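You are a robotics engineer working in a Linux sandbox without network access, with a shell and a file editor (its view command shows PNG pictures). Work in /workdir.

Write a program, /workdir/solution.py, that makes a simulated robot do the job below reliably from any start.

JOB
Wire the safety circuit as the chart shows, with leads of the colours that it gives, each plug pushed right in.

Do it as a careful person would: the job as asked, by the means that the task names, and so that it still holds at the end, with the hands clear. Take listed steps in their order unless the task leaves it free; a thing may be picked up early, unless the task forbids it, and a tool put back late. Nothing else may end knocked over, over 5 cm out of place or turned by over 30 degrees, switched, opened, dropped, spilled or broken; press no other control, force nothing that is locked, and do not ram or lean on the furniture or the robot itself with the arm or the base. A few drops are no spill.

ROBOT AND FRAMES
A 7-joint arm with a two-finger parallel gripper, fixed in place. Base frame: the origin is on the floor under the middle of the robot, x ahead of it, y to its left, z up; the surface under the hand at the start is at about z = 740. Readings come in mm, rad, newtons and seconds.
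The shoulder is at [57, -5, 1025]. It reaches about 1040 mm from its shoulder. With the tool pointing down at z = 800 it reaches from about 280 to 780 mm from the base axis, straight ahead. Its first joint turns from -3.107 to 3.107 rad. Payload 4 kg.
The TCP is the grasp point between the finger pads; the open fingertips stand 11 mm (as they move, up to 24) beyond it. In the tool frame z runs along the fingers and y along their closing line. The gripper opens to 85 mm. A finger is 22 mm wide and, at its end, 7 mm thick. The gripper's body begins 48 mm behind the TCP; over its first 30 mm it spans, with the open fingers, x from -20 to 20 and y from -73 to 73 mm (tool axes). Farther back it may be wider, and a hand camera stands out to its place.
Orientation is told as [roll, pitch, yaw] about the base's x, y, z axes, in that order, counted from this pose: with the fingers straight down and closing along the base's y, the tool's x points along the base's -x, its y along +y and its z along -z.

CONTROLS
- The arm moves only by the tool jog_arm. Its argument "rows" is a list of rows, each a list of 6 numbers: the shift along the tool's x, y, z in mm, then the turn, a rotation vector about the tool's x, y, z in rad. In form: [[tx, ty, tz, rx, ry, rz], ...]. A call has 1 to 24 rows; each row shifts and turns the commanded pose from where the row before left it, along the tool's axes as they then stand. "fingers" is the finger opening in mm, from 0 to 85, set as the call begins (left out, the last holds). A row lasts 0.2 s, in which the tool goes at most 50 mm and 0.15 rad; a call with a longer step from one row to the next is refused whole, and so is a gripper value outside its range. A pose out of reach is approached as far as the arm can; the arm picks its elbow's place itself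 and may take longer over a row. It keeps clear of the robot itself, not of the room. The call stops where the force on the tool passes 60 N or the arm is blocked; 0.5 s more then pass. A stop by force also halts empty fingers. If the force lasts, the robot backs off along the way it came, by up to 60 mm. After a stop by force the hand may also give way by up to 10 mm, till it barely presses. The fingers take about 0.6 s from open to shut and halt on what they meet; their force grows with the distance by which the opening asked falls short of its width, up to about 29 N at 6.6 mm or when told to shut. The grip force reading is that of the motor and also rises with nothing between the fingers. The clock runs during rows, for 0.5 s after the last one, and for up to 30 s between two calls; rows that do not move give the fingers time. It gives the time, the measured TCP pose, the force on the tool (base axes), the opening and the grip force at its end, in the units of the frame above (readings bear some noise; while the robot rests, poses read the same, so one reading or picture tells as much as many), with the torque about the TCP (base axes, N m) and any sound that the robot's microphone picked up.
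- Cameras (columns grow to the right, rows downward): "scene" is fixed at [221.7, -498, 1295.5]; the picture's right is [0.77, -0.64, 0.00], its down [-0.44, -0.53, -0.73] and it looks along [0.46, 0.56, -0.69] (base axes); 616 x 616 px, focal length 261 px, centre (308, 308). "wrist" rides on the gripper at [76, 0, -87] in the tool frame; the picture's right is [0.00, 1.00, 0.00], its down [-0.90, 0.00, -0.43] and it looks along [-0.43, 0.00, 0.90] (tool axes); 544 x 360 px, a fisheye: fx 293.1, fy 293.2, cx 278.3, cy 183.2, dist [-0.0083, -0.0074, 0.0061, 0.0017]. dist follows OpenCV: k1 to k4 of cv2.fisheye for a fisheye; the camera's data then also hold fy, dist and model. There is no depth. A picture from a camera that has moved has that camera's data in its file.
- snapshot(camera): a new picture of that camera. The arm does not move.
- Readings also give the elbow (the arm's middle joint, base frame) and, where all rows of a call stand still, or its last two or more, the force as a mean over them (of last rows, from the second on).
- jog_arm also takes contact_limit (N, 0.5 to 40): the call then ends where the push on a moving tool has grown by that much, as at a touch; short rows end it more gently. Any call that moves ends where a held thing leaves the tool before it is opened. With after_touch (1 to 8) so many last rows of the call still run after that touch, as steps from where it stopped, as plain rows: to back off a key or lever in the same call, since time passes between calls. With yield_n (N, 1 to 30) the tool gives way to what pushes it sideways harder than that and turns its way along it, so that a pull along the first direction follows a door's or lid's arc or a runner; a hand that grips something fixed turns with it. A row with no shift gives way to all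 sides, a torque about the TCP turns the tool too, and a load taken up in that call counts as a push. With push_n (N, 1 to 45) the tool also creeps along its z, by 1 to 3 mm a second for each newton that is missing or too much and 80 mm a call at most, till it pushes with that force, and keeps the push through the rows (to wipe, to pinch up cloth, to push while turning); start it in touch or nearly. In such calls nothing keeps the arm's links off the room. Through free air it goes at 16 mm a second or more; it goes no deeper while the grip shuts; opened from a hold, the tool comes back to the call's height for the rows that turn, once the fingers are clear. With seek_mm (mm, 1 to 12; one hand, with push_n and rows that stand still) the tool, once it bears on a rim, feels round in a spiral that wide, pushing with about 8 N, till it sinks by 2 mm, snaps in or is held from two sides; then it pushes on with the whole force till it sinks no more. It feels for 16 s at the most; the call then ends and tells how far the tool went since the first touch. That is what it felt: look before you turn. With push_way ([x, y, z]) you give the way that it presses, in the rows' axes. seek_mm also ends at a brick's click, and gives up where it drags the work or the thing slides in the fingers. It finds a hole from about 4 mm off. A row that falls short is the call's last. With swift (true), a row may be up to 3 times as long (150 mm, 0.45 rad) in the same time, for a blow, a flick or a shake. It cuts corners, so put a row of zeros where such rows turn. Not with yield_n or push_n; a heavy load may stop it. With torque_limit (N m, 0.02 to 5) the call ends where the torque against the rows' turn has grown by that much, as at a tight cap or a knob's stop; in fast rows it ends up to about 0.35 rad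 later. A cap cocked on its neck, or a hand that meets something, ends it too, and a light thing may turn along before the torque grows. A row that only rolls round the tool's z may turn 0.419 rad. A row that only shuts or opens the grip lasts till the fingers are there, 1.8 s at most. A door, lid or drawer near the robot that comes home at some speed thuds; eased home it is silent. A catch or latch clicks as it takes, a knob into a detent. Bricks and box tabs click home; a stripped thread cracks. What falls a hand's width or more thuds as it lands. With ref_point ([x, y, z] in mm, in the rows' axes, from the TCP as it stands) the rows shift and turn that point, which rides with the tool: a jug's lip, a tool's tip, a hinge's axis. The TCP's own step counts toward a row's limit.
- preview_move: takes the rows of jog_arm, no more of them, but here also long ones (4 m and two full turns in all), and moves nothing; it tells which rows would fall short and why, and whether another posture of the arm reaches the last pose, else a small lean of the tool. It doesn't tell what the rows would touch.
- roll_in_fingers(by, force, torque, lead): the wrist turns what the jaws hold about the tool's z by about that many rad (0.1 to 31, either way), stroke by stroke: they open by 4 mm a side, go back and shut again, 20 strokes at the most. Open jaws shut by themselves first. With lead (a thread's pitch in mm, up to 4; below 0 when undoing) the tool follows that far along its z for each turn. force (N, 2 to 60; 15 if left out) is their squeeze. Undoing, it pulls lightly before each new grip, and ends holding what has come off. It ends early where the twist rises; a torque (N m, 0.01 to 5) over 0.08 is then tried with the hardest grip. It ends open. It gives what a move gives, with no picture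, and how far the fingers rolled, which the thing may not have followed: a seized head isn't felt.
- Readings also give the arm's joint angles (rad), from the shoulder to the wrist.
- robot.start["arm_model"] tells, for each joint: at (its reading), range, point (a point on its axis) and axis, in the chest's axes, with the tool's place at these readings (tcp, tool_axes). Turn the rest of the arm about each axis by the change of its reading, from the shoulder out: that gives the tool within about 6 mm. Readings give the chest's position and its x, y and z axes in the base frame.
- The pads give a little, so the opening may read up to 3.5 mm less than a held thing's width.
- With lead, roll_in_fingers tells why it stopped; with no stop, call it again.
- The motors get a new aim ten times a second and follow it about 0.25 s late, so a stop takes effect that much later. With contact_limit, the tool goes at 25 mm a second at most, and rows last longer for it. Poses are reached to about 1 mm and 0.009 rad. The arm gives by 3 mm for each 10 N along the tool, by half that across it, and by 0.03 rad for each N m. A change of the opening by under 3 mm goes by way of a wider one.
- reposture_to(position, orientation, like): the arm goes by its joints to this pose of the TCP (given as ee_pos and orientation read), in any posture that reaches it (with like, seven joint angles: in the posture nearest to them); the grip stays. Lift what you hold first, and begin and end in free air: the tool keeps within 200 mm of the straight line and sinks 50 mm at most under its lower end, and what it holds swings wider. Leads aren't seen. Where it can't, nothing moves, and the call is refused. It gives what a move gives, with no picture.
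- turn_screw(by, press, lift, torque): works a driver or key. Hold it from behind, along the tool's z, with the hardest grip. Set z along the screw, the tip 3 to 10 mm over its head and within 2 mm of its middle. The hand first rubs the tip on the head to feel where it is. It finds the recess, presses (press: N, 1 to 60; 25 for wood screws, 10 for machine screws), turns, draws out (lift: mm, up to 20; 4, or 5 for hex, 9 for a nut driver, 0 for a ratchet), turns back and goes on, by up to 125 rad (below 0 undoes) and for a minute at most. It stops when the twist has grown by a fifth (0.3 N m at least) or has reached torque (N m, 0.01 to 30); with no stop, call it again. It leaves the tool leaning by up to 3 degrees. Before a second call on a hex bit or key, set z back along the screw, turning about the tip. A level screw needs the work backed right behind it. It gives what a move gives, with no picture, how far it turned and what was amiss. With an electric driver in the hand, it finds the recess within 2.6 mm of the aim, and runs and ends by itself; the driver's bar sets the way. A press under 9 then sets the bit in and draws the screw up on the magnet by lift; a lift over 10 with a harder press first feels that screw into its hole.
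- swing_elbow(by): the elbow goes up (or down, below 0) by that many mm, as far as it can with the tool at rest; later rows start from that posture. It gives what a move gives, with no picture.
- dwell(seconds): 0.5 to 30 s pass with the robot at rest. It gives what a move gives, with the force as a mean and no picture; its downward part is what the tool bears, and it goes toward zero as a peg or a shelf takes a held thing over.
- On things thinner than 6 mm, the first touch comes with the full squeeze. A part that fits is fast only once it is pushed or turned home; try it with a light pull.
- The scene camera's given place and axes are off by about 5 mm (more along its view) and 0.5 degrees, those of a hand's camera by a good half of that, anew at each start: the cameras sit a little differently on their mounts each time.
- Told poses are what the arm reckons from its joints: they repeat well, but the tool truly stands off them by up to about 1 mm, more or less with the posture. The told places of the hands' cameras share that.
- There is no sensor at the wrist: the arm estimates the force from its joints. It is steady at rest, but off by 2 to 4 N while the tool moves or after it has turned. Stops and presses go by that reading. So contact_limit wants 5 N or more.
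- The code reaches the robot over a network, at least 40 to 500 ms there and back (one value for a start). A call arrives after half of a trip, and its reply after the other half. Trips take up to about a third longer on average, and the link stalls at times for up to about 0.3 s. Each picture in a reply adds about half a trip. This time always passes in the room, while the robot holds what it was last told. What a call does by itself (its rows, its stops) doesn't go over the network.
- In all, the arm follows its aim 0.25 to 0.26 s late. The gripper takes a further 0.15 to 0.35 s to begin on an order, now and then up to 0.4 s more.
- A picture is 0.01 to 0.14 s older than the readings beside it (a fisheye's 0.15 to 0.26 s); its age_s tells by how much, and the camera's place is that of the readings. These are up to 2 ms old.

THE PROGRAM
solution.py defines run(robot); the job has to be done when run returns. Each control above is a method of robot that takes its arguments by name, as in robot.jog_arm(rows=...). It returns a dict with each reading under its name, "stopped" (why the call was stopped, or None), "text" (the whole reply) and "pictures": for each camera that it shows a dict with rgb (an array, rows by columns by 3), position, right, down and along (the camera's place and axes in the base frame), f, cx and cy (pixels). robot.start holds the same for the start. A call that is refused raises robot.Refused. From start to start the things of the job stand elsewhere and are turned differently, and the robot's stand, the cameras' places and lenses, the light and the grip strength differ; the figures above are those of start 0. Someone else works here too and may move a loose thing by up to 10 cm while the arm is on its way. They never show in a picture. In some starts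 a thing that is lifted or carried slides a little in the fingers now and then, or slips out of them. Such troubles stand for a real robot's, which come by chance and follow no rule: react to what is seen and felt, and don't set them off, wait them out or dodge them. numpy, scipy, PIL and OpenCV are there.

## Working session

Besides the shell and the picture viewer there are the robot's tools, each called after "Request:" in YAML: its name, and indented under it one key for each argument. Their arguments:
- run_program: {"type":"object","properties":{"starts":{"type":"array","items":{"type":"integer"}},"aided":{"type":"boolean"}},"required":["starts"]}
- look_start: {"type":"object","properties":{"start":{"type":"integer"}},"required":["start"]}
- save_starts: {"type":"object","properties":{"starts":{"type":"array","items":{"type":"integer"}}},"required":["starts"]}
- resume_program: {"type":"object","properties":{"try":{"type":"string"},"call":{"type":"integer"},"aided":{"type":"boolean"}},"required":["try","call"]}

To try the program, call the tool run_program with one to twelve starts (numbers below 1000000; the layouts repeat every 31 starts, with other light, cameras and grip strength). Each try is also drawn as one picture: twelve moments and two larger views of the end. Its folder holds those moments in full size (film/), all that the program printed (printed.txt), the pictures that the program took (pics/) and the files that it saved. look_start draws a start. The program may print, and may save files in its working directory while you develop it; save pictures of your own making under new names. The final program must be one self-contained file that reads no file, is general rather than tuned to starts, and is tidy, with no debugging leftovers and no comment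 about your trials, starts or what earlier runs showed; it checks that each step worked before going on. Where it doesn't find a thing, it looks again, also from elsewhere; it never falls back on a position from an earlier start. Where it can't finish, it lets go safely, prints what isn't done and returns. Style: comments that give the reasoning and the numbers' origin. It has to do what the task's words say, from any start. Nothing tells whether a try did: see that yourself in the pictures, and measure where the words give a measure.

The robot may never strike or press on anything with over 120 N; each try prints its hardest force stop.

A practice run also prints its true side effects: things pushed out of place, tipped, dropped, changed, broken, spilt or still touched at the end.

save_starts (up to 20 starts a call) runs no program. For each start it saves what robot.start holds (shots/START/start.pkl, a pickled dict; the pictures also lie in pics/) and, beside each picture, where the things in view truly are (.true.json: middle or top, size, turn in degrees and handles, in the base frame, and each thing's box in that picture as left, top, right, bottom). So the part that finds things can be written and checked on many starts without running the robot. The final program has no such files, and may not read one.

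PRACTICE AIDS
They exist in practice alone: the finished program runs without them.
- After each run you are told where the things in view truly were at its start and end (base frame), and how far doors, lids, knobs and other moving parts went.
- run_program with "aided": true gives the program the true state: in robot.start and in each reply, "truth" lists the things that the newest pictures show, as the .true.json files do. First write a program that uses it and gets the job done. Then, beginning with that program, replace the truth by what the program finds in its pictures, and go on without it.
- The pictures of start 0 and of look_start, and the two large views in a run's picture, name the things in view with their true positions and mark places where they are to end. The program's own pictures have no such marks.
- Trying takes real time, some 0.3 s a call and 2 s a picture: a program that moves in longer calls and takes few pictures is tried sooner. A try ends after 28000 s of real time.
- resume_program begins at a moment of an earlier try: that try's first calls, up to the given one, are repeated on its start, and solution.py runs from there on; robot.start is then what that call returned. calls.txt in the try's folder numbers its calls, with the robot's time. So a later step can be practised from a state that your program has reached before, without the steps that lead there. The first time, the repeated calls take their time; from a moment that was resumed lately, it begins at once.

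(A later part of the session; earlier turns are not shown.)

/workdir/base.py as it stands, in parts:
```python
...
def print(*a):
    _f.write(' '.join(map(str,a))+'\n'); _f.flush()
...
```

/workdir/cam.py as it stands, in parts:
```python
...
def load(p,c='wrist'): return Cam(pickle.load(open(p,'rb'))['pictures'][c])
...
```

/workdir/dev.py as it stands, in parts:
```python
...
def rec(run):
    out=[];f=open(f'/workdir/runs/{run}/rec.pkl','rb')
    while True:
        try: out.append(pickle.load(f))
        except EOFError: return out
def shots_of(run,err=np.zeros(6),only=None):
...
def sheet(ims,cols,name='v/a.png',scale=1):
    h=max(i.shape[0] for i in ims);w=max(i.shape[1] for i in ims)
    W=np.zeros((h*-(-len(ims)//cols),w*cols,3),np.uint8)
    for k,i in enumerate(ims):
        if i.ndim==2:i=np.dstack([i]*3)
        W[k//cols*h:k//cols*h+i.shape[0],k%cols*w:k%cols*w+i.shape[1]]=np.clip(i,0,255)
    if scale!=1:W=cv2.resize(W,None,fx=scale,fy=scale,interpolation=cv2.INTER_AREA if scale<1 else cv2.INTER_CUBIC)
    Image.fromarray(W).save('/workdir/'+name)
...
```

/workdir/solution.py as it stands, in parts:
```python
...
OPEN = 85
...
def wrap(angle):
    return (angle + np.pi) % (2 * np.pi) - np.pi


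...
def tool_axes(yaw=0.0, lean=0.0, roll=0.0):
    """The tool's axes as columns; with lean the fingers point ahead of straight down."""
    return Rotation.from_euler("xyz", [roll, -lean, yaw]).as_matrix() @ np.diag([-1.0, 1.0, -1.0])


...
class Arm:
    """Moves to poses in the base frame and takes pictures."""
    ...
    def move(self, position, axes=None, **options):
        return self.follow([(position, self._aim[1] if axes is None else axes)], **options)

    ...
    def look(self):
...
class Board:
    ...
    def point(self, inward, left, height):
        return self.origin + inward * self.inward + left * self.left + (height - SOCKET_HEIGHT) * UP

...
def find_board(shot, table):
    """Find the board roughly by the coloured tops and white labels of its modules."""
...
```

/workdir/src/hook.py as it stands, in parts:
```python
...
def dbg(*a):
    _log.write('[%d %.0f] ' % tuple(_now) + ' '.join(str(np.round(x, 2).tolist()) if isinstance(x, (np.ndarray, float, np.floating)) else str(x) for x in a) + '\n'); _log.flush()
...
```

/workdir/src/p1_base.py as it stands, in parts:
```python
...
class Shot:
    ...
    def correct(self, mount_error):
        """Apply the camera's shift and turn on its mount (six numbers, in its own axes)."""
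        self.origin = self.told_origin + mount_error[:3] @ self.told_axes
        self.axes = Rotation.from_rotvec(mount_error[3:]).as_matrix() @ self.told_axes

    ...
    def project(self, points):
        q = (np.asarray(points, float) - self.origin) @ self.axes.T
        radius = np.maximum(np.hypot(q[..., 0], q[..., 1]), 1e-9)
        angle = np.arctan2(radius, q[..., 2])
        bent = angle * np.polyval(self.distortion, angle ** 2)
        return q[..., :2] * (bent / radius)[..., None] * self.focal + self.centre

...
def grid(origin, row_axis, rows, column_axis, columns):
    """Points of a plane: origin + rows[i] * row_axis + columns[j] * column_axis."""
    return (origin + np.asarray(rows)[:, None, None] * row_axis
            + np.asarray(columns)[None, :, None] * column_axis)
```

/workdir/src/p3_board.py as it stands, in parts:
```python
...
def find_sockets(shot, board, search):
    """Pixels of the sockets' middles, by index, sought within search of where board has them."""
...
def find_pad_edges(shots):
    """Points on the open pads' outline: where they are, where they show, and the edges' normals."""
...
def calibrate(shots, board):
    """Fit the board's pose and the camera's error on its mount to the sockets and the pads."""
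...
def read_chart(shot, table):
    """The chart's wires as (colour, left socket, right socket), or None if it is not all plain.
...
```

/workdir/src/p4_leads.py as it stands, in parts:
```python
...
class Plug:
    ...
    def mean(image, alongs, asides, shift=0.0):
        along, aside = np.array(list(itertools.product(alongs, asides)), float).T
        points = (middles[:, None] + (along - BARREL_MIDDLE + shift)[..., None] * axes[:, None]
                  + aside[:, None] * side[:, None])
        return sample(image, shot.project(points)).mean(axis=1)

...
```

View /workdir/v/b.png

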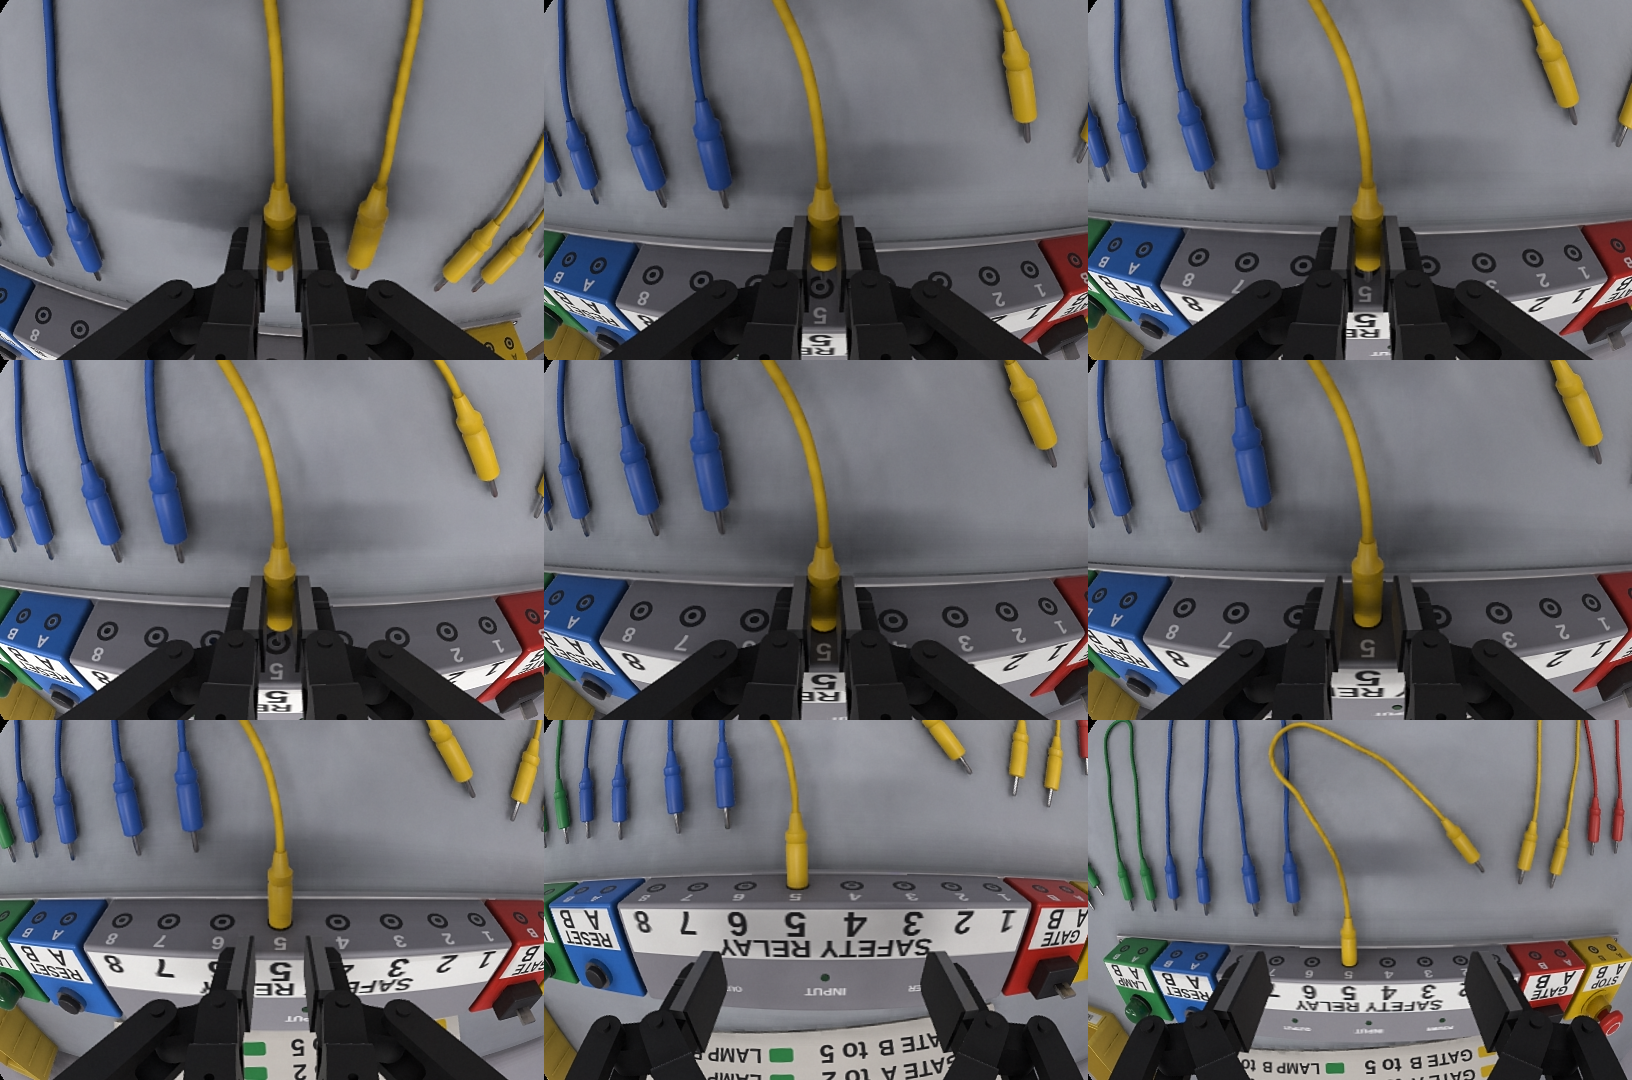

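```bash
cd /workdir && cat > mk.sh <<'E'
#!/bin/bash
# ./mk.sh [final] ; EXTRA=file appends a test run()
if [ "$1" = final ]; then cat src/p*.py | grep -v '^\s*dbg(' > solution.py; else cat src/p*.py $EXTRA src/hook.py > solution.py; fi
python -m py_compile solution.py && wc -l solution.py
E
chmod +x mk.sh
cat > /tmp/t.py <<'E'
def hand_axes(yaw, lean): return tool_axes(yaw, lean) @ np.diag([-1., -1, 1])
def run(robot):
    arm = Arm(robot)
    def view(eye, yaw, lean):
        R = hand_axes(yaw, lean); p = eye - R @ [76, 0, -87]
        arm.move(p, R, wait=1); dbg('err', arm.position - p, arm.reply['joint angles'], arm.reply['elbow']); return arm.look()
    arm.move(np.array([500., 40, 1060]), tool_axes(-arm.side * np.pi / 2), fingers=OPEN)
    s = view(np.array([560., 40, 1160]), 0, .44)
    b = find_board(s, 740.)
    dbg('rough', b.origin, b.yaw)
    view(b.point(30, 0, 400), 0, 0.75)
    view(b.point(-90, 200, 180), 0, .6)
    view(b.point(-130, 150, 180), 1.7, .2)
    view(b.point(-110, 60, 180), 0.8, .45)
    view(b.point(-90, 0, 180), 0, .6)
    view(b.point(-110, -60, 180), -0.8, .45)
    view(b.point(-130, -150, 180), -1.7, .2)
    view(b.point(-90, -200, 180), 0, .6)
    for l in (-300, 0, 300):
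        e = b.point(-160, l, 380); e[1] = np.clip(e[1], -350, 350); view(e, 0, .2)
    c = np.array(robot.start['pictures']['scene']['position']); dbg('scene', c)
    p = np.array([520, np.sign(c[1]) * 200, 1000]); d = p - c
    arm.move(p, hand_axes(wrap(np.arctan2(d[1], d[0]) + np.sign(c[1]) * np.pi / 2), 0), wait=2); robot.snapshot(camera='scene')
E
EXTRA=/tmp/t.py ./mk.sh; python - <<'E'
import pickle
print({k:v[0].round() for k,v in pickle.load(open('cal.pkl','rb')).items()})
E
```

```text
730 solution.py
{0: array([644.,   0., 775.]), 1: array([644.,  49., 773.]), 3: array([645., -50., 773.]), 9: array([644., 100., 774.]), 10: array([694., 100., 774.]), 13: array([745.,   0., 774.])}
```

Request:
run_program:
  starts: [0,1,3,9,10,13]
  aided: true

```text
start 0: the program ran to its end; ended at 44 s after 27 calls; force stops 0; side effects: none; picture: runs/007_start0/film.png
truly, at the start (base frame, mm): red lead middle [413.0, 405.0, 743.0]; red plug middle [517.0, 358.0, 746.0], turned -124.0 degrees; red plug middle [494.0, 325.0, 746.0], turned -124.0 degrees; red lead middle [400.0, 234.0, 743.0]; red plug middle [509.0, 270.0, 746.0], turned -82.0 degrees; red plug middle [514.0, 230.0, 746.0], turned -82.0 degrees; yellow lead middle [438.0, 176.0, 743.0]; yellow plug middle [552.0, 188.0, 746.0], turned -94.0 degrees; yellow plug middle [549.0, 148.0, 746.0], turned -94.0 degrees; yellow lead middle [433.0, 34.0, 743.0]; yellow plug middle [539.0, 76.0, 746.0], turned -79.0 degrees; yellow plug middle [547.0, 37.0, 746.0], turned -79.0 degrees; blue lead middle [469.0, -90.0, 743.0]; blue plug middle [582.0, -68.0, 746.0], turned -89.0 degrees; blue plug middle [583.0, -108.0, 746.0], turned -89.0 degrees; blue lead middle [468.0,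 -166.0, 743.0]
truly, at the end (base frame, mm): red lead middle [413.0, 405.0, 743.0]; red plug middle [517.0, 358.0, 746.0], turned -124.0 degrees; red plug middle [494.0, 325.0, 746.0], turned -124.0 degrees; red lead middle [400.0, 234.0, 743.0]; red plug middle [509.0, 270.0, 746.0], turned -82.0 degrees; red plug middle [514.0, 230.0, 746.0], turned -82.0 degrees; yellow lead middle [438.0, 176.0, 743.0]; yellow plug middle [552.0, 188.0, 746.0], turned -94.0 degrees; yellow plug middle [549.0, 148.0, 746.0], turned -94.0 degrees; yellow lead middle [433.0, 34.0, 743.0]; yellow plug middle [539.0, 76.0, 746.0], turned -79.0 degrees; yellow plug middle [547.0, 37.0, 746.0], turned -79.0 degrees; blue lead middle [469.0, -90.0, 743.0]; blue plug middle [582.0, -68.0, 746.0], turned -89.0 degrees; blue plug middle [583.0, -108.0, 746.0], turned -89.0 degrees; blue lead middle [468.0, -166.0, 743.0]

start 1: the program ran to its end; ended at 54 s after 27 calls; force stops 0; side effects: none; picture: runs/007_start1/film.png
truly, at the start (base frame, mm): red lead middle [370.0, 339.0, 743.0]; red plug middle [462.0, 407.0, 746.0], turned -64.0 degrees; red plug middle [479.0, 371.0, 746.0], turned -64.0 degrees; red lead middle [450.0, 340.0, 746.0]; red plug middle [566.0, 335.0, 746.0], turned -116.0 degrees; red plug middle [549.0, 299.0, 746.0], turned -116.0 degrees; yellow lead middle [450.0, 178.0, 743.0]; yellow plug middle [555.0, 224.0, 746.0], turned -77.0 degrees; yellow plug middle [564.0, 185.0, 746.0], turned -77.0 degrees; yellow lead middle [452.0, 117.0, 743.0]; yellow plug middle [564.0, 141.0, 746.0], turned -88.0 degrees; yellow plug middle [565.0, 101.0, 746.0], turned -88.0 degrees; blue lead middle [452.0, 20.0, 746.0]; blue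 plug middle [563.0, 47.0, 746.0], turned -83.0 degrees; blue plug middle [564.0, 28.0, 746.0], turned -82.0 degrees; blue lead middle [486.0, -25.0, 748.0]
truly, at the end (base frame, mm): red lead middle [370.0, 339.0, 743.0]; red plug middle [462.0, 407.0, 746.0], turned -64.0 degrees; red plug middle [479.0, 371.0, 746.0], turned -64.0 degrees; red lead middle [450.0, 340.0, 746.0]; red plug middle [566.0, 335.0, 746.0], turned -116.0 degrees; red plug middle [549.0, 299.0, 746.0], turned -116.0 degrees; yellow lead middle [450.0, 178.0, 743.0]; yellow plug middle [555.0, 224.0, 746.0], turned -77.0 degrees; yellow plug middle [564.0, 185.0, 746.0], turned -77.0 degrees; yellow lead middle [452.0, 117.0, 743.0]; yellow plug middle [564.0, 141.0, 746.0], turned -88.0 degrees; yellow plug middle [565.0, 101.0, 746.0], turned -88.0 degrees; blue lead middle [452.0, 20.0, 746.0]; blue plug middle [563.0, 47.0, 746.0], turned -83.0 degrees; blue plug middle [564.0, 28.0, 746.0], turned -82.0 degrees; blue lead middle [486.0, -25.0, 748.0]

start 3: the program ran to its end; ended at 40 s after 27 calls; force stops 0; side effects: none; picture: runs/007_start3/film.png
truly, at the start (base frame, mm): red lead middle [592.0, 382.0, 743.0]; red plug middle [704.0, 360.0, 746.0], turned -111.0 degrees; red plug middle [689.0, 323.0, 746.0], turned -111.0 degrees; red lead middle [390.0, 183.0, 745.0]; red plug middle [503.0, 212.0, 746.0], turned -82.0 degrees; red plug middle [500.0, 179.0, 746.0], turned -85.0 degrees; yellow lead middle [405.0, 139.0, 743.0]; yellow plug middle [519.0, 121.0, 746.0], turned -109.0 degrees; yellow plug middle [504.0, 85.0, 746.0], turned -104.0 degrees; yellow lead middle [416.0, -1.0, 743.0]; yellow plug middle [529.0, 17.0,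 746.0], turned -91.0 degrees; yellow plug middle [528.0, -23.0, 746.0], turned -91.0 degrees; blue lead middle [405.0, -112.0, 743.0]; blue plug middle [511.0, -67.0, 746.0], turned -77.0 degrees; blue plug middle [520.0, -106.0, 746.0], turned -77.0 degrees; blue lead middle [387.0, -233.0, 743.0]
truly, at the end (base frame, mm): red lead middle [592.0, 382.0, 743.0]; red plug middle [704.0, 360.0, 746.0], turned -111.0 degrees; red plug middle [689.0, 323.0, 746.0], turned -111.0 degrees; red lead middle [390.0, 183.0, 745.0]; red plug middle [503.0, 212.0, 746.0], turned -82.0 degrees; red plug middle [500.0, 179.0, 746.0], turned -85.0 degrees; yellow lead middle [405.0, 139.0, 743.0]; yellow plug middle [519.0, 121.0, 746.0], turned -109.0 degrees; yellow plug middle [504.0, 85.0, 746.0], turned -104.0 degrees; yellow lead middle [416.0, -1.0, 743.0]; yellow plug middle [529.0, 17.0, 746.0], turned -91.0 degrees; yellow plug middle [528.0, -23.0, 746.0], turned -91.0 degrees; blue lead middle [405.0, -112.0, 743.0]; blue plug middle [511.0, -67.0, 746.0], turned -77.0 degrees; blue plug middle [520.0, -106.0, 746.0], turned -77.0 degrees; blue lead middle [387.0, -233.0, 743.0]

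start 9: the program ran to its end; ended at 45 s after 27 calls; force stops 0; side effects: none; picture: runs/007_start9/film.png
truly, at the start (base frame, mm): red lead middle [433.0, 404.0, 743.0]; red plug middle [532.0, 460.0, 746.0], turned -71.0 degrees; red plug middle [546.0, 423.0, 746.0], turned -71.0 degrees; red lead middle [453.0, 310.0, 743.0]; red plug middle [555.0, 361.0, 746.0], turned -74.0 degrees; red plug middle [566.0, 322.0, 746.0], turned -74.0 degrees; yellow lead middle [422.0, 229.0, 744.0]; yellow plug middle [536.0, 269.0, 746.0], turned -79.0 degrees; yellow plug middle [526.0, 239.0, 747.0], turned -70.0 degrees; yellow lead middle [467.0, 179.0, 745.0]; yellow plug middle [579.0, 186.0, 746.0], turned -98.0 degrees; yellow plug middle [580.0, 149.0, 746.0], turned -97.0 degrees; blue lead middle [436.0, 8.0, 744.0]; blue plug middle [531.0, 75.0, 746.0], turned -61.0 degrees; blue plug middle [539.0, 49.0, 746.0], turned -60.0 degrees; blue lead middle [471.0, -40.0, 744.0]
truly, at the end (base frame, mm): red lead middle [433.0, 404.0, 743.0]; red plug middle [532.0, 460.0, 746.0], turned -71.0 degrees; red plug middle [546.0, 423.0, 746.0], turned -71.0 degrees; red lead middle [453.0, 310.0, 743.0]; red plug middle [555.0, 361.0, 746.0], turned -74.0 degrees; red plug middle [566.0, 322.0, 746.0], turned -74.0 degrees; yellow lead middle [422.0, 229.0, 744.0]; yellow plug middle [536.0, 269.0, 746.0], turned -79.0 degrees; yellow plug middle [526.0, 239.0, 747.0], turned -70.0 degrees; yellow lead middle [467.0, 179.0, 745.0]; yellow plug middle [579.0, 186.0, 746.0], turned -98.0 degrees; yellow plug middle [580.0, 149.0, 746.0], turned -97.0 degrees; blue lead middle [436.0, 8.0, 744.0]; blue plug middle [531.0, 75.0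, 746.0], turned -61.0 degrees; blue plug middle [539.0, 49.0, 746.0], turned -60.0 degrees; blue lead middle [471.0, -40.0, 744.0]

start 10: the program ran to its end; ended at 43 s after 27 calls; force stops 0; side effects: none; picture: runs/007_start10/film.png
truly, at the start (base frame, mm): red lead middle [538.0, 528.0, 743.0]; red plug middle [650.0, 505.0, 746.0], turned -112.0 degrees; red plug middle [635.0, 468.0, 746.0], turned -112.0 degrees; red lead middle [508.0, 335.0, 743.0]; red plug middle [619.0, 364.0, 746.0], turned -86.0 degrees; red plug middle [622.0, 324.0, 746.0], turned -86.0 degrees; yellow lead middle [469.0, 279.0, 743.0]; yellow plug middle [583.0, 283.0, 746.0], turned -98.0 degrees; yellow plug middle [578.0, 244.0, 746.0], turned -98.0 degrees; yellow lead middle [485.0, 108.0, 743.0]; yellow plug middle [595.0, 140.0, 746.0], turned -84.0 degrees; yellow plug middle [599.0, 100.0, 746.0], turned -84.0 degrees; blue lead middle [529.0, 26.0, 743.0]; blue plug middle [642.0, 45.0, 746.0], turned -91.0 degrees; blue plug middle [642.0, 5.0, 746.0], turned -91.0 degrees; blue lead middle [422.0, -17.0, 743.0]
truly, at the end (base frame, mm): red lead middle [538.0, 528.0, 743.0]; red plug middle [650.0, 505.0, 746.0], turned -112.0 degrees; red plug middle [635.0, 468.0, 746.0], turned -112.0 degrees; red lead middle [508.0, 335.0, 743.0]; red plug middle [619.0, 364.0, 746.0], turned -86.0 degrees; red plug middle [622.0, 324.0, 746.0], turned -86.0 degrees; yellow lead middle [469.0, 279.0, 743.0]; yellow plug middle [583.0, 283.0, 746.0], turned -98.0 degrees; yellow plug middle [578.0, 244.0, 746.0], turned -98.0 degrees; yellow lead middle [485.0, 108.0, 743.0]; yellow plug middle [595.0, 140.0, 746.0], turned -84.0 degrees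; yellow plug middle [599.0, 100.0, 746.0], turned -84.0 degrees; blue lead middle [529.0, 26.0, 743.0]; blue plug middle [642.0, 45.0, 746.0], turned -91.0 degrees; blue plug middle [642.0, 5.0, 746.0], turned -91.0 degrees; blue lead middle [422.0, -17.0, 743.0]

start 13: the program ran to its end; ended at 47 s after 27 calls; force stops 0; side effects: none; picture: runs/007_start13/film.png
truly, at the start (base frame, mm): red lead middle [559.0, 398.0, 743.0]; red plug middle [668.0, 367.0, 746.0], turned -116.0 degrees; red plug middle [651.0, 331.0, 746.0], turned -116.0 degrees; red lead middle [483.0, 213.0, 743.0]; red plug middle [580.0, 273.0, 746.0], turned -69.0 degrees; red plug middle [595.0, 236.0, 746.0], turned -69.0 degrees; yellow lead middle [545.0, 115.0, 743.0]; yellow plug middle [644.0, 173.0, 746.0], turned -70.0 degrees; yellow plug middle [658.0, 136.0, 746.0], turned -70.0 degrees; yellow lead middle [514.0, 25.0, 743.0]; yellow plug middle [626.0, 51.0, 746.0], turned -87.0 degrees; yellow plug middle [628.0, 11.0, 746.0], turned -87.0 degrees; blue lead middle [581.0, -56.0, 743.0]; blue plug middle [695.0, -41.0, 746.0], turned -92.0 degrees; blue plug middle [693.0, -81.0, 746.0], turned -92.0 degrees; blue lead middle [539.0, -183.0, 743.0]
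truly, at the end (base frame, mm): red lead middle [559.0, 398.0, 743.0]; red plug middle [668.0, 367.0, 746.0], turned -116.0 degrees; red plug middle [651.0, 331.0, 746.0], turned -116.0 degrees; red lead middle [483.0, 213.0, 743.0]; red plug middle [580.0, 273.0, 746.0], turned -69.0 degrees; red plug middle [595.0, 236.0, 746.0], turned -69.0 degrees; yellow lead middle [545.0, 115.0, 743.0]; yellow plug middle [644.0, 173.0, 746.0], turned -70.0 degrees; yellow plug middle [658.0, 136.0, 746.0], turned -70.0 degrees; yellow lead middle [514.0, 25.0, 743.0]; yellow plug middle [626.0, 51.0, 746.0], turned -87.0 degrees; yellow plug middle [628.0, 11.0, 746.0], turned -87.0 degrees; blue lead middle [581.0, -56.0, 743.0]; blue plug middle [695.0, -41.0, 746.0], turned -92.0 degrees; blue plug middle [693.0, -81.0, 746.0], turned -92.0 degrees; blue lead middle [539.0, -183.0, 743.0]
```

```bash
cd /workdir && grep -h "err" runs/007_start1/log.txt runs/007_start13/log.txt | cut -c1-150; grep -h "scene\|rough" runs/007*/log.txt; cat > /tmp/a.py <<'E'
from dev import *
cal={}
for n in (0,1,3,9,10,13):
    S=list(shots_of(f'007_start{n}').values())
    b=find_board(S[0],740.)
    for sub in ([0,1,2,3,4,5,6,7,8],[0,1,2,3,5,7,8],[0,1,2,4,5,6,8]):
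        r=calibrate([S[i] for i in sub],b)
        if r is None: print(n,sub,None);continue
        dbg(n,r[0].origin,np.degrees(r[0].yaw),r[1][:3],np.degrees(r[1][3:]),[len(find_sockets(S[i],r[0],5)) for i in sub])
        cal.setdefault(n,(r[0].origin,r[0].yaw,r[1]))
    print(read_chart(S[1],r[0].table))
    if n==13: sheet([s.rgb for s in S],4,scale=.8)
pickle.dump(cal,open('cal7.pkl','wb'))
for n,v in pickle.load(open('cal.pkl','rb')).items(): dbg(n,v[0],np.degrees(v[1]),v[2][:3],np.degrees(v[2][3:]))
E
python - < /tmp/a.py
```

```text
[2 7] err [0.5, 0.3, -0.92] [0.284, 0.105, 0.19, 1.843, 0.031, 0.754, -0.12] [105.1, 7.8, 1443.0]
[4 12] err [0.56, -0.21, -0.84] [0.251, 0.351, 0.188, 1.794, 0.012, 0.257, -0.112] [202.2, 31.0, 1419.9]
[6 16] err [0.15, 0.09, -0.88] [1.077, 0.754, 0.572, 2.066, -0.169, -0.068, -0.564] [203.0, 252.8, 1328.9]
[8 20] err [0.28, 0.21, -1.14] [-0.374, 0.895, -0.92, 1.703, 0.648, 0.859, 0.951] [360.1, -126.1, 1292.1]
[10 23] err [-0.04, -0.57, 0.1] [-0.487, 0.695, -0.63, 2.128, 0.482, 0.12, 0.365] [292.1, -129.9, 1351.0]
[12 26] err [0.05, -0.11, -0.38] [0.155, 0.616, 0.017, 2.321, -0.175, -0.398, 0.035] [300.9, 32.9, 1367.9]
[14 29] err [0.06, 0.24, 0.1] [0.915, 0.782, 0.941, 2.121, -0.815, 0.319, -0.269] [250.0, 233.0, 1320.1]
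[16 33] err [0.28, -0.24, -0.14] [0.709, 0.974, 1.197, 1.773, -0.819, 1.026, -0.963] [333.0, 222.1, 1256.1]
[18 37] err [0.35, 0.79, 0.32] [-0.808, 0.707, -0.464, 2.201, -0.023, -0.25, 0.546] [242.9, -199.8, 1347.1]
[20 41] err [-0.45, -0.41, -0.84] [-1.115, 0.291, -0.536, 1.674, 0.031, 1.051, 0.599] [106.1, -108.1, 1428.9]
[22 44] err [-0.85, -0.31, -0.34] [-0.571, 0.079, -0.757, 1.915, 0.105, 0.97, -0.229] [80.2, -22.0, 1444.9]
[24 48] err [-1.75, -0.61, 1.06] [0.344, 0.503, -0.808, 1.464, 0.564, 1.255, -1.229] [249.0, 59.9, 1396.0]
[2 7] err [0.1, 0.7, 0.08] [0.534, 0.106, 0.473, 1.847, -0.033, 0.761, -0.056] [104.2, 19.0, 1443.2]
[4 11] err [0.22, -0.56, 0.06] [0.178, 0.572, 0.305, 1.431, -0.422, 0.436, 0.332] [287.0, 35.0, 1377.1]
[6 15] err [0.52, 0.04, -0.38] [0.71, 0.792, 0.401, 1.834, -0.52, 0.019, 0.016] [292.0, 192.2, 1319.0]
[8 19] err [0.75, -0.84, 0.46] [-0.206, 0.92, -0.504, 1.306, 0.23, 0.997, 1.459] [384.0, -74.1, 1281.8]
[10 21] err [0.33, -0.82, 0.2] [-0.433, 0.791, -0.466, 1.761, -0.096, 0.37, 1.025] [326.9, -130.0, 1323.0]
[12 24] err [1.12, 0.04, 0.32] [-0.127, 0.723, -0.164, 1.977, -0.499, -0.176, 0.552] [334.0, -41.1, 1341.0]
[14 26] err [1.03, 0.29, 0.1] [0.709, 0.935, 0.983, 1.798, -0.857, 0.52, -0.182] [325.0, 215.9, 1270.1]
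[16 29] err [-0.25, -0.48, -0.14] [0.464, 1.115, 1.175, 1.353, -0.85, 1.218, -1.026] [403.9, 162.1, 1205.0]
[18 33] err [-0.08, -0.46, 0.02] [-0.712, 0.813, -0.382, 1.808, -0.464, 0.023, 0.981] [286.0, -203.0, 1315.1]
[20 36] err [-0.28, -1.06, -0.64] [-0.59, 0.504, 0.091, 1.293, -0.187, 1.192, 0.719] [226.0, -117.9, 1393.0]
[22 39] err [0.52, -0.46, 0.66] [-0.009, 0.278, 0.005, 1.637, -0.007, 1.028, 0.014] [175.1, -5.8, 1429.0]
[24 42] err [0.72, -0.66, 0.76] [0.581, 0.501, -0.066, 1.297, 0.159, 1.189, -0.686] [230.9, 105.9, 1394.1]
[3 6] rough [645.25, -2.0, 774.0] 0.0
[25 40] scene [221.7, -498.0, 1295.5]
[3 7] rough [643.15, 46.11, 774.0] 0.0
[25 48] scene [221.5, -497.9, 1455.5]
[3 7] rough [699.24, 96.18, 774.0] 0.0
[25 39] scene [52.0, -647.4, 1296.6]
[3 7] rough [749.08, -2.54, 774.0] 0.0
[25 42] scene [222.1, -498.1, 1455.9]
[3 6] rough [643.71, -46.96, 774.0] 0.0
[25 38] scene [221.3, 647.3, 1296.1]
[3 7] rough [648.22, 95.84, 774.0] 0.0
[25 41] scene [52.6, 499.0, 1455.9]
0 [644.09, 0.81, 774.26] 0.01 [0.52, -0.12, 3.0] [-0.22, 0.13, 0.05] [0, 0, 7, 4, 5, 10, 5, 4, 8]
0 [644.07, 0.7, 774.23] 0.01 [0.49, -0.15, 3.01] [-0.19, 0.11, 0.07] [0, 0, 7, 4, 10, 4, 8]
0 [644.08, 0.72, 774.28] 0.03 [0.53, -0.09, 3.0] [-0.22, 0.13, 0.07] [0, 0, 7, 5, 10, 5, 8]
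[('red', 0, 4), ('red', 1, 6), ('yellow', 2, 5), ('yellow', 3, 8), ('blue', 7, 12), ('green', 9, 14), ('blue', 10, 13), ('green', 11, 15)]
1 [643.27, 49.93, 772.9] 0.03 [-2.06, 0.93, -0.74] [-0.13, 0.01, 0.22] [0, 0, 8, 4, 5, 11, 6, 4, 8]
1 [643.43, 49.91, 772.83] 0.01 [-2.08, 0.91, -0.72] [-0.12, 0.01, 0.2] [0, 0, 8, 4, 11, 4, 8]
1 [643.51, 50.17, 772.86] -0.02 [-2.06, 0.84, -0.73] [-0.11, 0.02, 0.18] [0, 0, 8, 4, 11, 6, 8]
[('red', 0, 4), ('red', 1, 6), ('yellow', 2, 5), ('yellow', 3, 8), ('blue', 7, 12), ('green', 9, 14), ('blue', 10, 13), ('green', 11, 15)]
3 [644.33, -49.94, 773.7] -0.07 [2.65, -0.41, 2.57] [-0.1, -0.01, 0.03] [0, 0, 7, 4, 5, 11, 6, 4, 8]
3 [644.33, -49.8, 773.76] -0.1 [2.66, -0.34, 2.54] [-0.13, -0.01, 0.01] [0, 0, 7, 4, 11, 4, 8]
3 [644.16, -49.96, 773.56] -0.06 [2.64, -0.42, 2.66] [-0.07, -0.01, 0.03] [0, 0, 7, 5, 11, 6, 8]
[('red', 0, 4), ('red', 1, 6), ('yellow', 2, 5), ('yellow', 3, 8), ('blue', 7, 12), ('green', 9, 14), ('blue', 10, 13), ('green', 11, 15)]
9 [643.62, 100.2, 773.95] 0.1 [-1.06, 0.07, 6.67] [0.04, 0.14, 0.3] [0, 0, 7, 4, 4, 10, 5, 4, 8]
9 [643.68, 100.13, 773.99] 0.09 [-1.07, 0.08, 6.65] [0.03, 0.13, 0.29] [0, 0, 7, 4, 10, 4, 8]
9 [643.45, 100.45, 773.88] 0.11 [-1.04, 0.06, 6.69] [0.06, 0.16, 0.32] [0, 0, 7, 4, 10, 5, 8]
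[('red', 0, 4), ('red', 1, 6), ('yellow', 2, 5), ('yellow', 3, 8), ('blue', 7, 12), ('green', 9, 14), ('blue', 10, 13), ('green', 11, 15)]
10 [693.86, 100.03, 773.78] -0.03 [-3.12, 1.95, 1.42] [0.23, 0.11, -0.08] [0, 0, 8, 4, 4, 10, 6, 4, 8]
10 [694.01, 100.0, 773.86] -0.02 [-3.15, 1.92, 1.39] [0.22, 0.11, -0.07] [0, 0, 8, 4, 10, 4, 8]
10 [693.71, 100.27, 773.77] -0.01 [-3.12, 2.08, 1.38] [0.25, 0.13, -0.06] [0, 0, 8, 4, 10, 6, 8]
[('red', 0, 4), ('red', 1, 6), ('yellow', 2, 5), ('yellow', 3, 8), ('blue', 7, 12), ('green', 9, 14), ('blue', 10, 13), ('green', 11, 15)]
13 [744.15, 0.93, 774.42] 0.03 [-1.01, 2.42, 0.16] [-0.15, 0.3, 0.07] [8, 0, 8, 4, 5, 10, 6, 4, 8]
13 [744.13, 0.93, 774.36] 0.05 [-1.04, 2.42, 0.15] [-0.1, 0.29, 0.08] [8, 0, 8, 4, 10, 4, 8]
13 [743.86, 0.96, 774.21] 0.06 [-1.07, 2.38, 0.19] [-0.09, 0.29, 0.08] [8, 0, 8, 5, 10, 6, 8]
[('red', 0, 4), ('red', 1, 6), ('yellow', 2, 5), ('yellow', 3, 8), ('blue', 7, 12), ('green', 9, 14), ('blue', 10, 13), ('green', 11, 15)]
0 [644.11, 0.46, 774.57] 0.06 [-1.18, -0.37, 2.97] [-0.18, -0.03, 0.09]
1 [644.15, 49.31, 773.46] -0.05 [-1.46, 2.41, -0.32] [-0.05, -0.14, 0.11]
3 [644.82, -49.84, 773.4] -0.1 [1.47, -1.56, 2.67] [-0.1, 0.05, 0.05]
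9 [643.75, 100.21, 773.82] 0.03 [0.2, -0.29, 6.65] [0.06, 0.14, 0.29]
10 [694.13, 100.05, 774.13] 0.01 [-2.05, 2.95, 1.56] [0.16, 0.18, 0.02]
13 [744.56, 0.1, 774.39] -0.02 [-1.7, 0.45, 0.28] [0.09, 0.23, -0.04]
```

View /workdir/v/a.png

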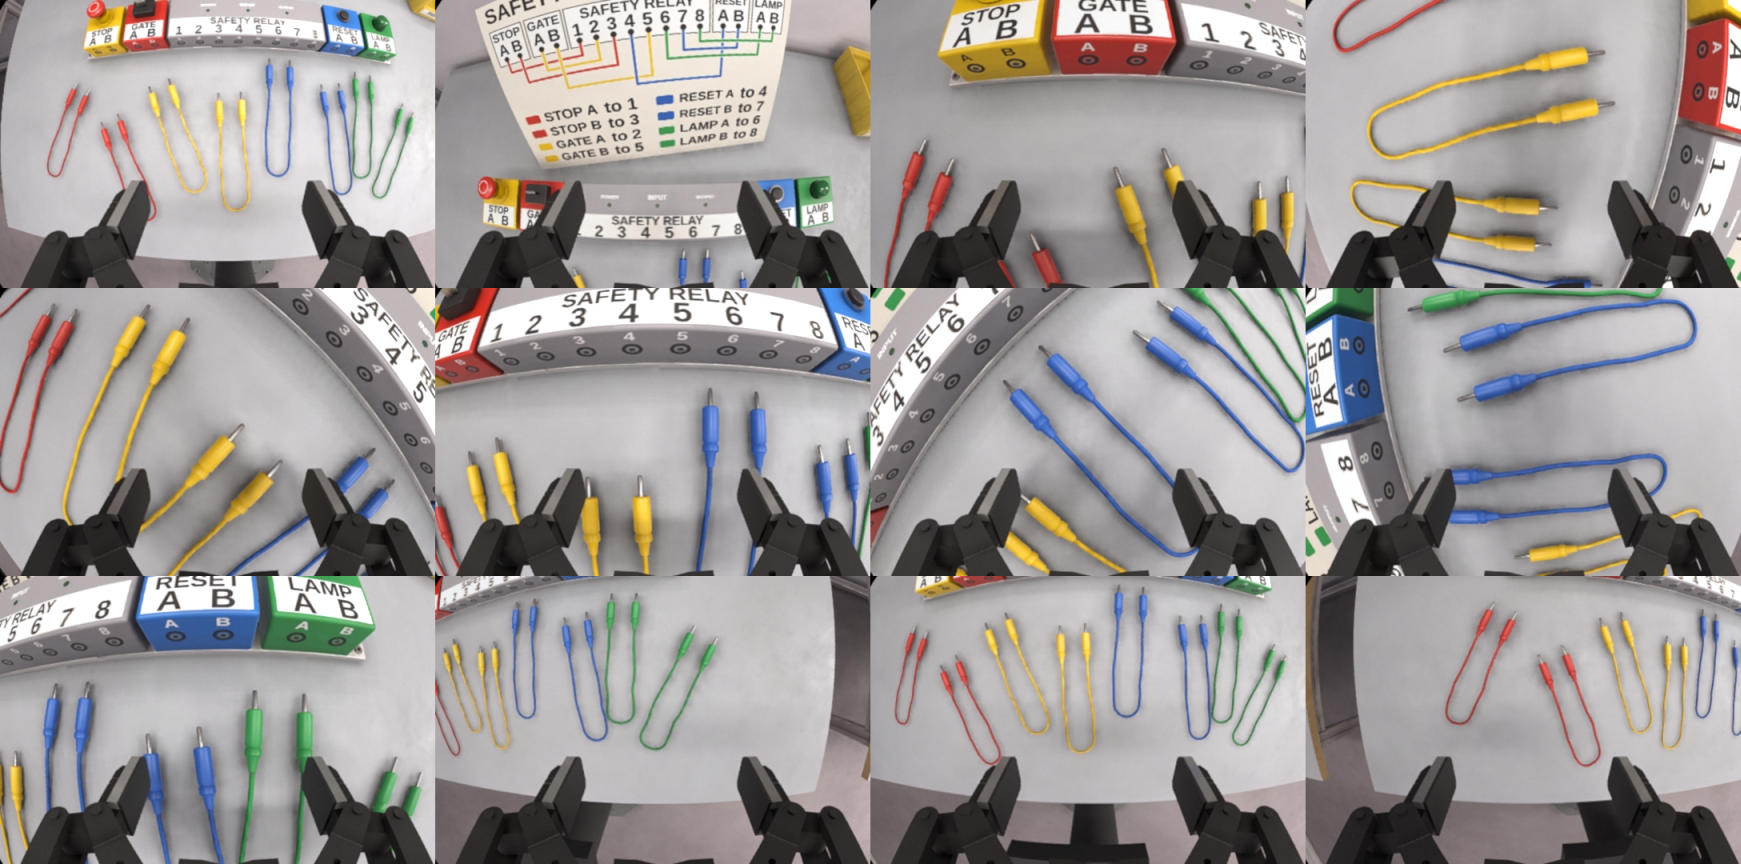

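```bash
cd /workdir && cat > /tmp/a.py <<'E'
from dev import *
for n in (0,13):
  for r,c in (('006','cal.pkl'),('007','cal7.pkl')):
    o,y,e=pickle.load(open(c,'rb'))[n]
    S=list(shots_of(f'{r}_start{n}',e).values())[:7]
    dbg(r,n,np.array([(s.told_origin-s.tool[0])@s.tool[1] for s in S[::3]]),S[0].focal,S[0].centre)
    P,F,N=find_pad_edges(S);dbg(F.mean(1),np.sum((S[0].project(P)-F)*N,-1).mean(1))
L=[]
for n in (0,9,1,13):
    R=rec(f'007_start{n}');d=R[-1][2]['pictures']['scene'];l=R[-2][2];ro,pi,ya=l['orientation'];A=tool_axes(ya,-pi,ro);p=np.array(l['ee_pos'])
    def px(P):
        q=(p+np.array(P,float)@A.T-d['position'])@np.array([d['right'],d['down'],d['along']]).T
        return q[...,:2]/q[...,2:]*d['f']+[d['cx'],d['cy']]
    c=px([20,0,-80]).astype(int);k=4;h=100
    im=cv2.resize(np.pad(np.array(d['rgb']),((h,h),(h,h),(0,0)))[c[1]:c[1]+2*h,c[0]:c[0]+2*h],None,fx=k,fy=k,interpolation=cv2.INTER_CUBIC)
    im=(255*(im/255.)**.6).astype(np.uint8)
    for x in range(-80,141,20):
        for z in range(-180,21,20):
            q=((px([x,0,z])-c+h+.5)*k).astype(int);cv2.circle(im,tuple(q.tolist()),2,(255,0,0) if x==0 or z==0 else (0,255,0),-1)
    L.append(im)
sheet(L[:2],2)
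E
python - < /tmp/a.py
```

```text
006 0 [[76.2, 0.75, -86.7], [76.18, 0.89, -86.97], [76.18, 0.73, -86.76]] [293.1, 293.2] [278.3, 183.2]
[[379.12, 248.3], [179.49, 248.21], [382.04, 285.54], [176.6, 285.52], [395.14, 230.83], [163.59, 230.63]] [0.28, -0.3, 0.35, -0.4, -0.12, 0.18]
007 0 [[76.51, -0.85, -87.03], [77.02, -0.05, -86.56], [75.68, -0.84, -86.94]] [293.1, 293.2] [278.3, 183.2]
[[378.74, 249.04], [179.93, 248.72], [382.03, 286.18], [176.64, 285.8], [395.0, 232.55], [164.06, 231.73]] [0.02, -0.27, 0.18, -0.08, 0.78, -0.4]
006 13 [[75.8, 0.73, -87.0], [75.64, 0.36, -86.57], [75.27, 0.28, -86.81]] [293.1, 293.2] [278.3, 183.2]
[[380.21, 242.74], [184.7, 243.04], [383.29, 279.23], [181.66, 279.63], [395.86, 225.63], [169.18, 225.38]] [0.2, -0.15, 0.33, -0.32, 0.18, 0.4]
007 13 [[77.3, -0.43, -86.7], [76.7, 0.98, -87.16], [76.91, -1.26, -87.07]] [293.1, 293.2] [278.3, 183.2]
[[379.84, 243.26], [185.05, 243.4], [383.34, 279.49], [181.59, 279.8], [395.56, 226.51], [169.58, 226.37]] [0.1, -0.07, 0.03, 0.0, 0.55, -0.3]
```

View /workdir/v/a.png

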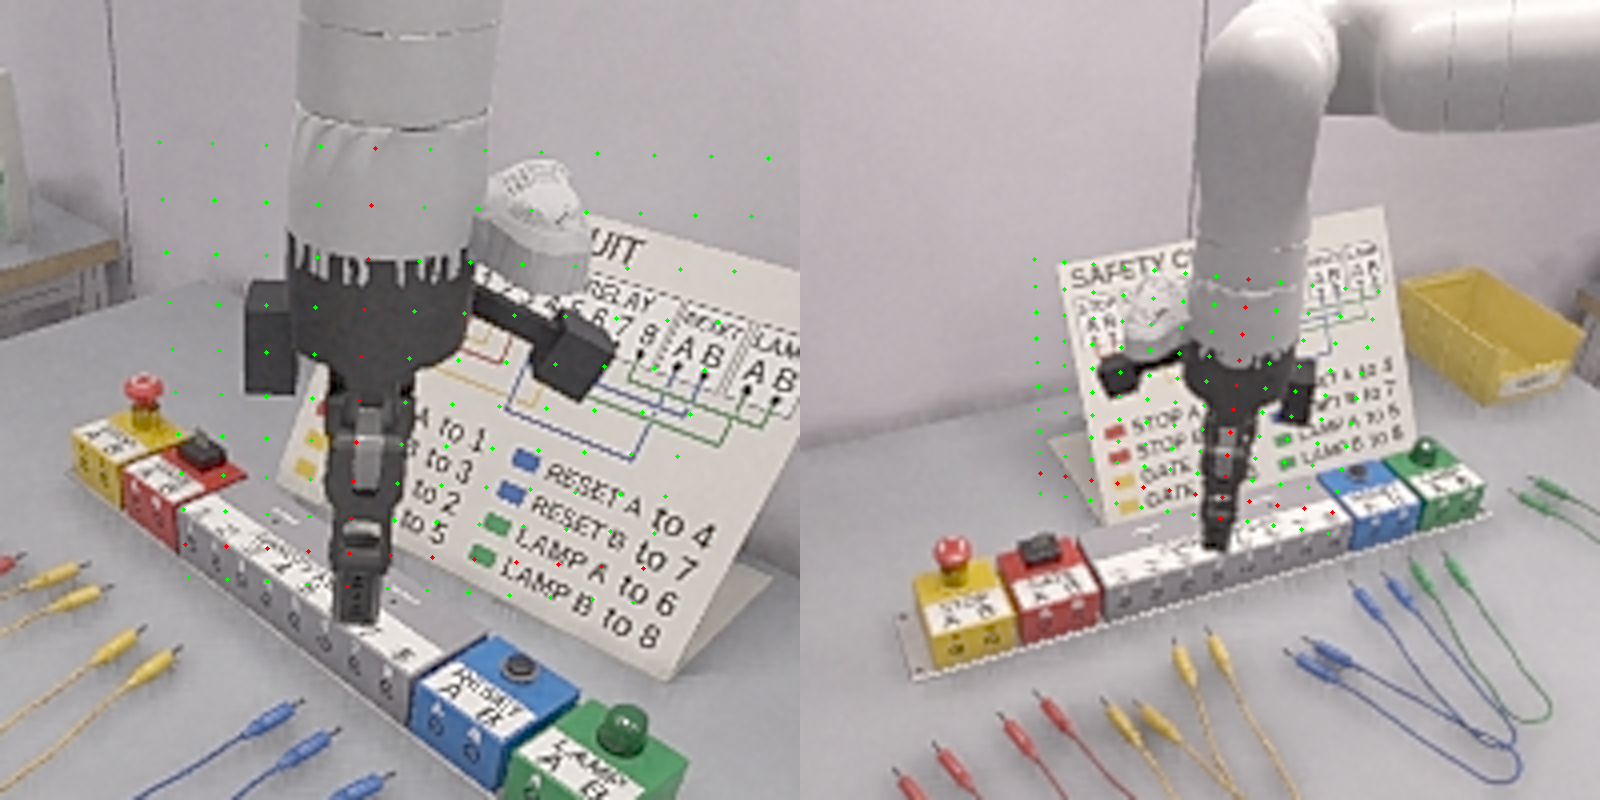

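```bash
cd /workdir && cat > /tmp/a.py <<'E'
from dev import *
for n in (0,1,3,9,10,13):
  for r,k in (('006',7),('007',9)):
    S=list(shots_of(f'{r}_start{n}').values())[:k]
    D=np.array([s.told_origin-(s.tool[0]+s.tool[1]@[76.3,0,-86.8]) for s in S])
    for s in S: s.told_origin=s.tool[0]+s.tool[1]@[76.3,0,-86.8]; s.correct(np.zeros(6))
    b=find_board(S[0],740.);b,e=calibrate(S,b)
    res=np.concatenate([[s.project(b.sockets[i])-p for i,p in find_sockets(s,b,5).items()] for s in S[2:]])
    dbg(n,r,b.origin,np.degrees(b.yaw),e[:3],np.degrees(e[3:]),'res',res.std(),'D',D.mean(0),D.std(0))
E
python - < /tmp/a.py
```

```text
0 006 [644.19, 0.19, 774.29] 0.07 [-0.47, -0.33, 3.0] [-0.19, -0.04, 0.1] res 0.17 D [0.05, 0.89, 0.22] [0.07, 0.15, 0.23]
0 007 [644.03, 0.64, 774.42] 0.05 [-0.36, -0.2, 2.69] [-0.22, 0.11, 0.09] res 0.23 D [0.09, 0.81, 0.16] [0.15, 0.23, 0.21]
1 006 [644.3, 49.82, 773.01] -0.04 [-1.46, 1.55, -1.0] [-0.05, -0.14, 0.12] res 0.35 D [-1.15, -0.38, 0.33] [0.09, 0.21, 0.21]
1 007 [643.58, 49.99, 773.53] 0.05 [-1.57, 2.08, -1.69] [-0.19, 0.01, 0.24] res 0.4 D [-1.12, -0.38, 0.46] [0.18, 0.19, 0.31]
3 006 [644.23, -49.86, 773.5] -0.07 [2.16, -1.05, 2.66] [-0.1, 0.03, 0.07] res 0.33 D [0.84, 0.7, 0.21] [0.19, 0.08, 0.1]
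3 007 [643.8, -49.94, 773.61] -0.06 [2.08, -1.19, 2.33] [-0.08, -0.01, 0.04] res 0.43 D [0.98, 0.51, 0.23] [0.13, 0.18, 0.23]
9 006 [643.69, 100.0, 773.88] -0.07 [-0.63, -0.15, 6.59] [0.05, 0.2, 0.21] res 0.2 D [0.16, -0.76, 0.11] [0.16, 0.15, 0.12]
9 007 [643.5, 100.66, 774.03] 0.09 [-0.49, -0.18, 6.29] [0.07, 0.15, 0.3] res 0.44 D [0.18, -0.83, 0.31] [0.07, 0.26, 0.19]
10 006 [694.25, 100.21, 773.89] 0.0 [-2.54, 2.42, 1.19] [0.18, 0.18, 0.01] res 0.21 D [-0.66, -0.55, 0.23] [0.21, 0.09, 0.21]
10 007 [694.12, 100.19, 774.02] -0.02 [-2.64, 2.39, 1.06] [0.21, 0.12, -0.07] res 0.25 D [-0.59, -0.34, 0.21] [0.17, 0.15, 0.17]
13 006 [744.09, 0.25, 774.47] 0.0 [-1.01, 1.0, 0.23] [0.07, 0.22, -0.02] res 0.11 D [0.8, 0.61, 0.28] [0.14, 0.13, 0.14]
13 007 [743.6, 0.65, 774.36] 0.05 [-1.46, 1.43, -0.08] [-0.07, 0.29, 0.08] res 0.35 D [1.01, 0.58, 0.3] [0.14, 0.16, 0.21]
```

```bash
cd /workdir && cat > /tmp/a.py <<'E'
from dev import *
def hand(yaw,lean,roll=0): return Rotation.from_euler('yxz',[-lean,roll,yaw]).as_matrix()@np.diag([1.,-1,-1])
L=[]
for n in range(16):
    st=pickle.load(open(f'shots/{n}/start.pkl','rb'));sh=np.array(st['chest position'])+st['arm_model']['point'][1]
    T=json.load(open(glob.glob(f'shots/{n}/pics/*scene.true.json')[0]))
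    T=T if isinstance(T,list) else T['things']
    P=[(np.array(t['centre']),np.radians(t['yaw']+90)) for t in T if t['name']=='red plug']
    def s(p,y,l,r): return np.linalg.norm(p-330*hand(y,l,r)[:,2]-sh)
    p,y=max(P,key=lambda q:s(*q,.4,0))
    dbg(n,sh.round(),p[:2],np.degrees(y).round(),[round(s(p,y,l,0)) for l in (.15,.3,.45,.6)],[round(min(s(p,y,l,r) for r in (.15,-.15))) for l in (.15,.3,.45)])
    d=st['pictures']['scene'];G=grid(np.array([1000,800,745.]),np.array([-1,0,0.]),np.arange(0,760,4),np.array([0,-1,0.]),np.arange(0,1600,4))
    q=(G-d['position'])@np.array([d['right'],d['down'],d['along']]).T;uv=(q[...,:2]/np.maximum(q[...,2:],1)*d['f']+[d['cx'],d['cy']]).astype(np.float32)
    im=cv2.remap(np.array(d['rgb']),uv[...,0],uv[...,1],cv2.INTER_LINEAR);cv2.circle(im,(200,int((1000-sh[0])/4)),190,(255,255,255),1);L.append(im)
sheet(L,4)
E
python - < /tmp/a.py
```

```text
0 [58.0, -5.0, 1025.0] [517.0, 358.0] -34.0 [574, 565, 559, 558] [527, 518, 515]
1 [62.0, -5.0, 1025.0] [566.0, 335.0] -26.0 [587, 567, 551, 540] [543, 523, 509]
2 [60.0, -5.0, 1025.0] [466.0, 489.0] -21.0 [628, 617, 610, 607] [580, 570, 566]
3 [61.0, -5.0, 1025.0] [704.0, 360.0] -21.0 [711, 683, 658, 637] [672, 643, 620]
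4 [60.0, -5.0, 1025.0] [585.0, 467.0] 1.0 [671, 637, 606, 579] [639, 603, 572]
5 [63.0, -4.0, 1025.0] [570.0, 468.0] 13.0 [653, 612, 573, 540] [628, 586, 548]
6 [65.0, -3.0, 1025.0] [551.0, 475.0] -10.0 [656, 631, 610, 593] [615, 590, 570]
7 [57.0, -4.0, 1025.0] [580.0, 444.0] -23.0 [670, 653, 639, 629] [625, 608, 596]
8 [61.0, -5.0, 1025.0] [514.0, 466.0] -26.0 [642, 631, 625, 622] [594, 585, 581]
9 [62.0, -5.0, 1025.0] [532.0, 460.0] 19.0 [619, 576, 536, 500] [598, 554, 514]
10 [64.0, -3.0, 1025.0] [650.0, 505.0] -22.0 [756, 737, 722, 710] [711, 693, 679]
11 [60.0, -5.0, 1025.0] [655.0, 318.0] -38.0 [661, 646, 634, 627] [615, 600, 591]
12 [60.0, -5.0, 1025.0] [536.0, 549.0] -11.0 [709, 688, 671, 659] [665, 645, 630]
13 [63.0, -4.0, 1025.0] [668.0, 367.0] -26.0 [686, 663, 644, 630] [644, 621, 603]
14 [60.0, -5.0, 1025.0] [553.0, 428.0] -2.0 [623, 590, 561, 536] [588, 555, 526]
15 [62.0, -5.0, 1025.0] [459.0, 359.0] -31.0 [529, 521, 517, 518] [481, 474, 472]
```

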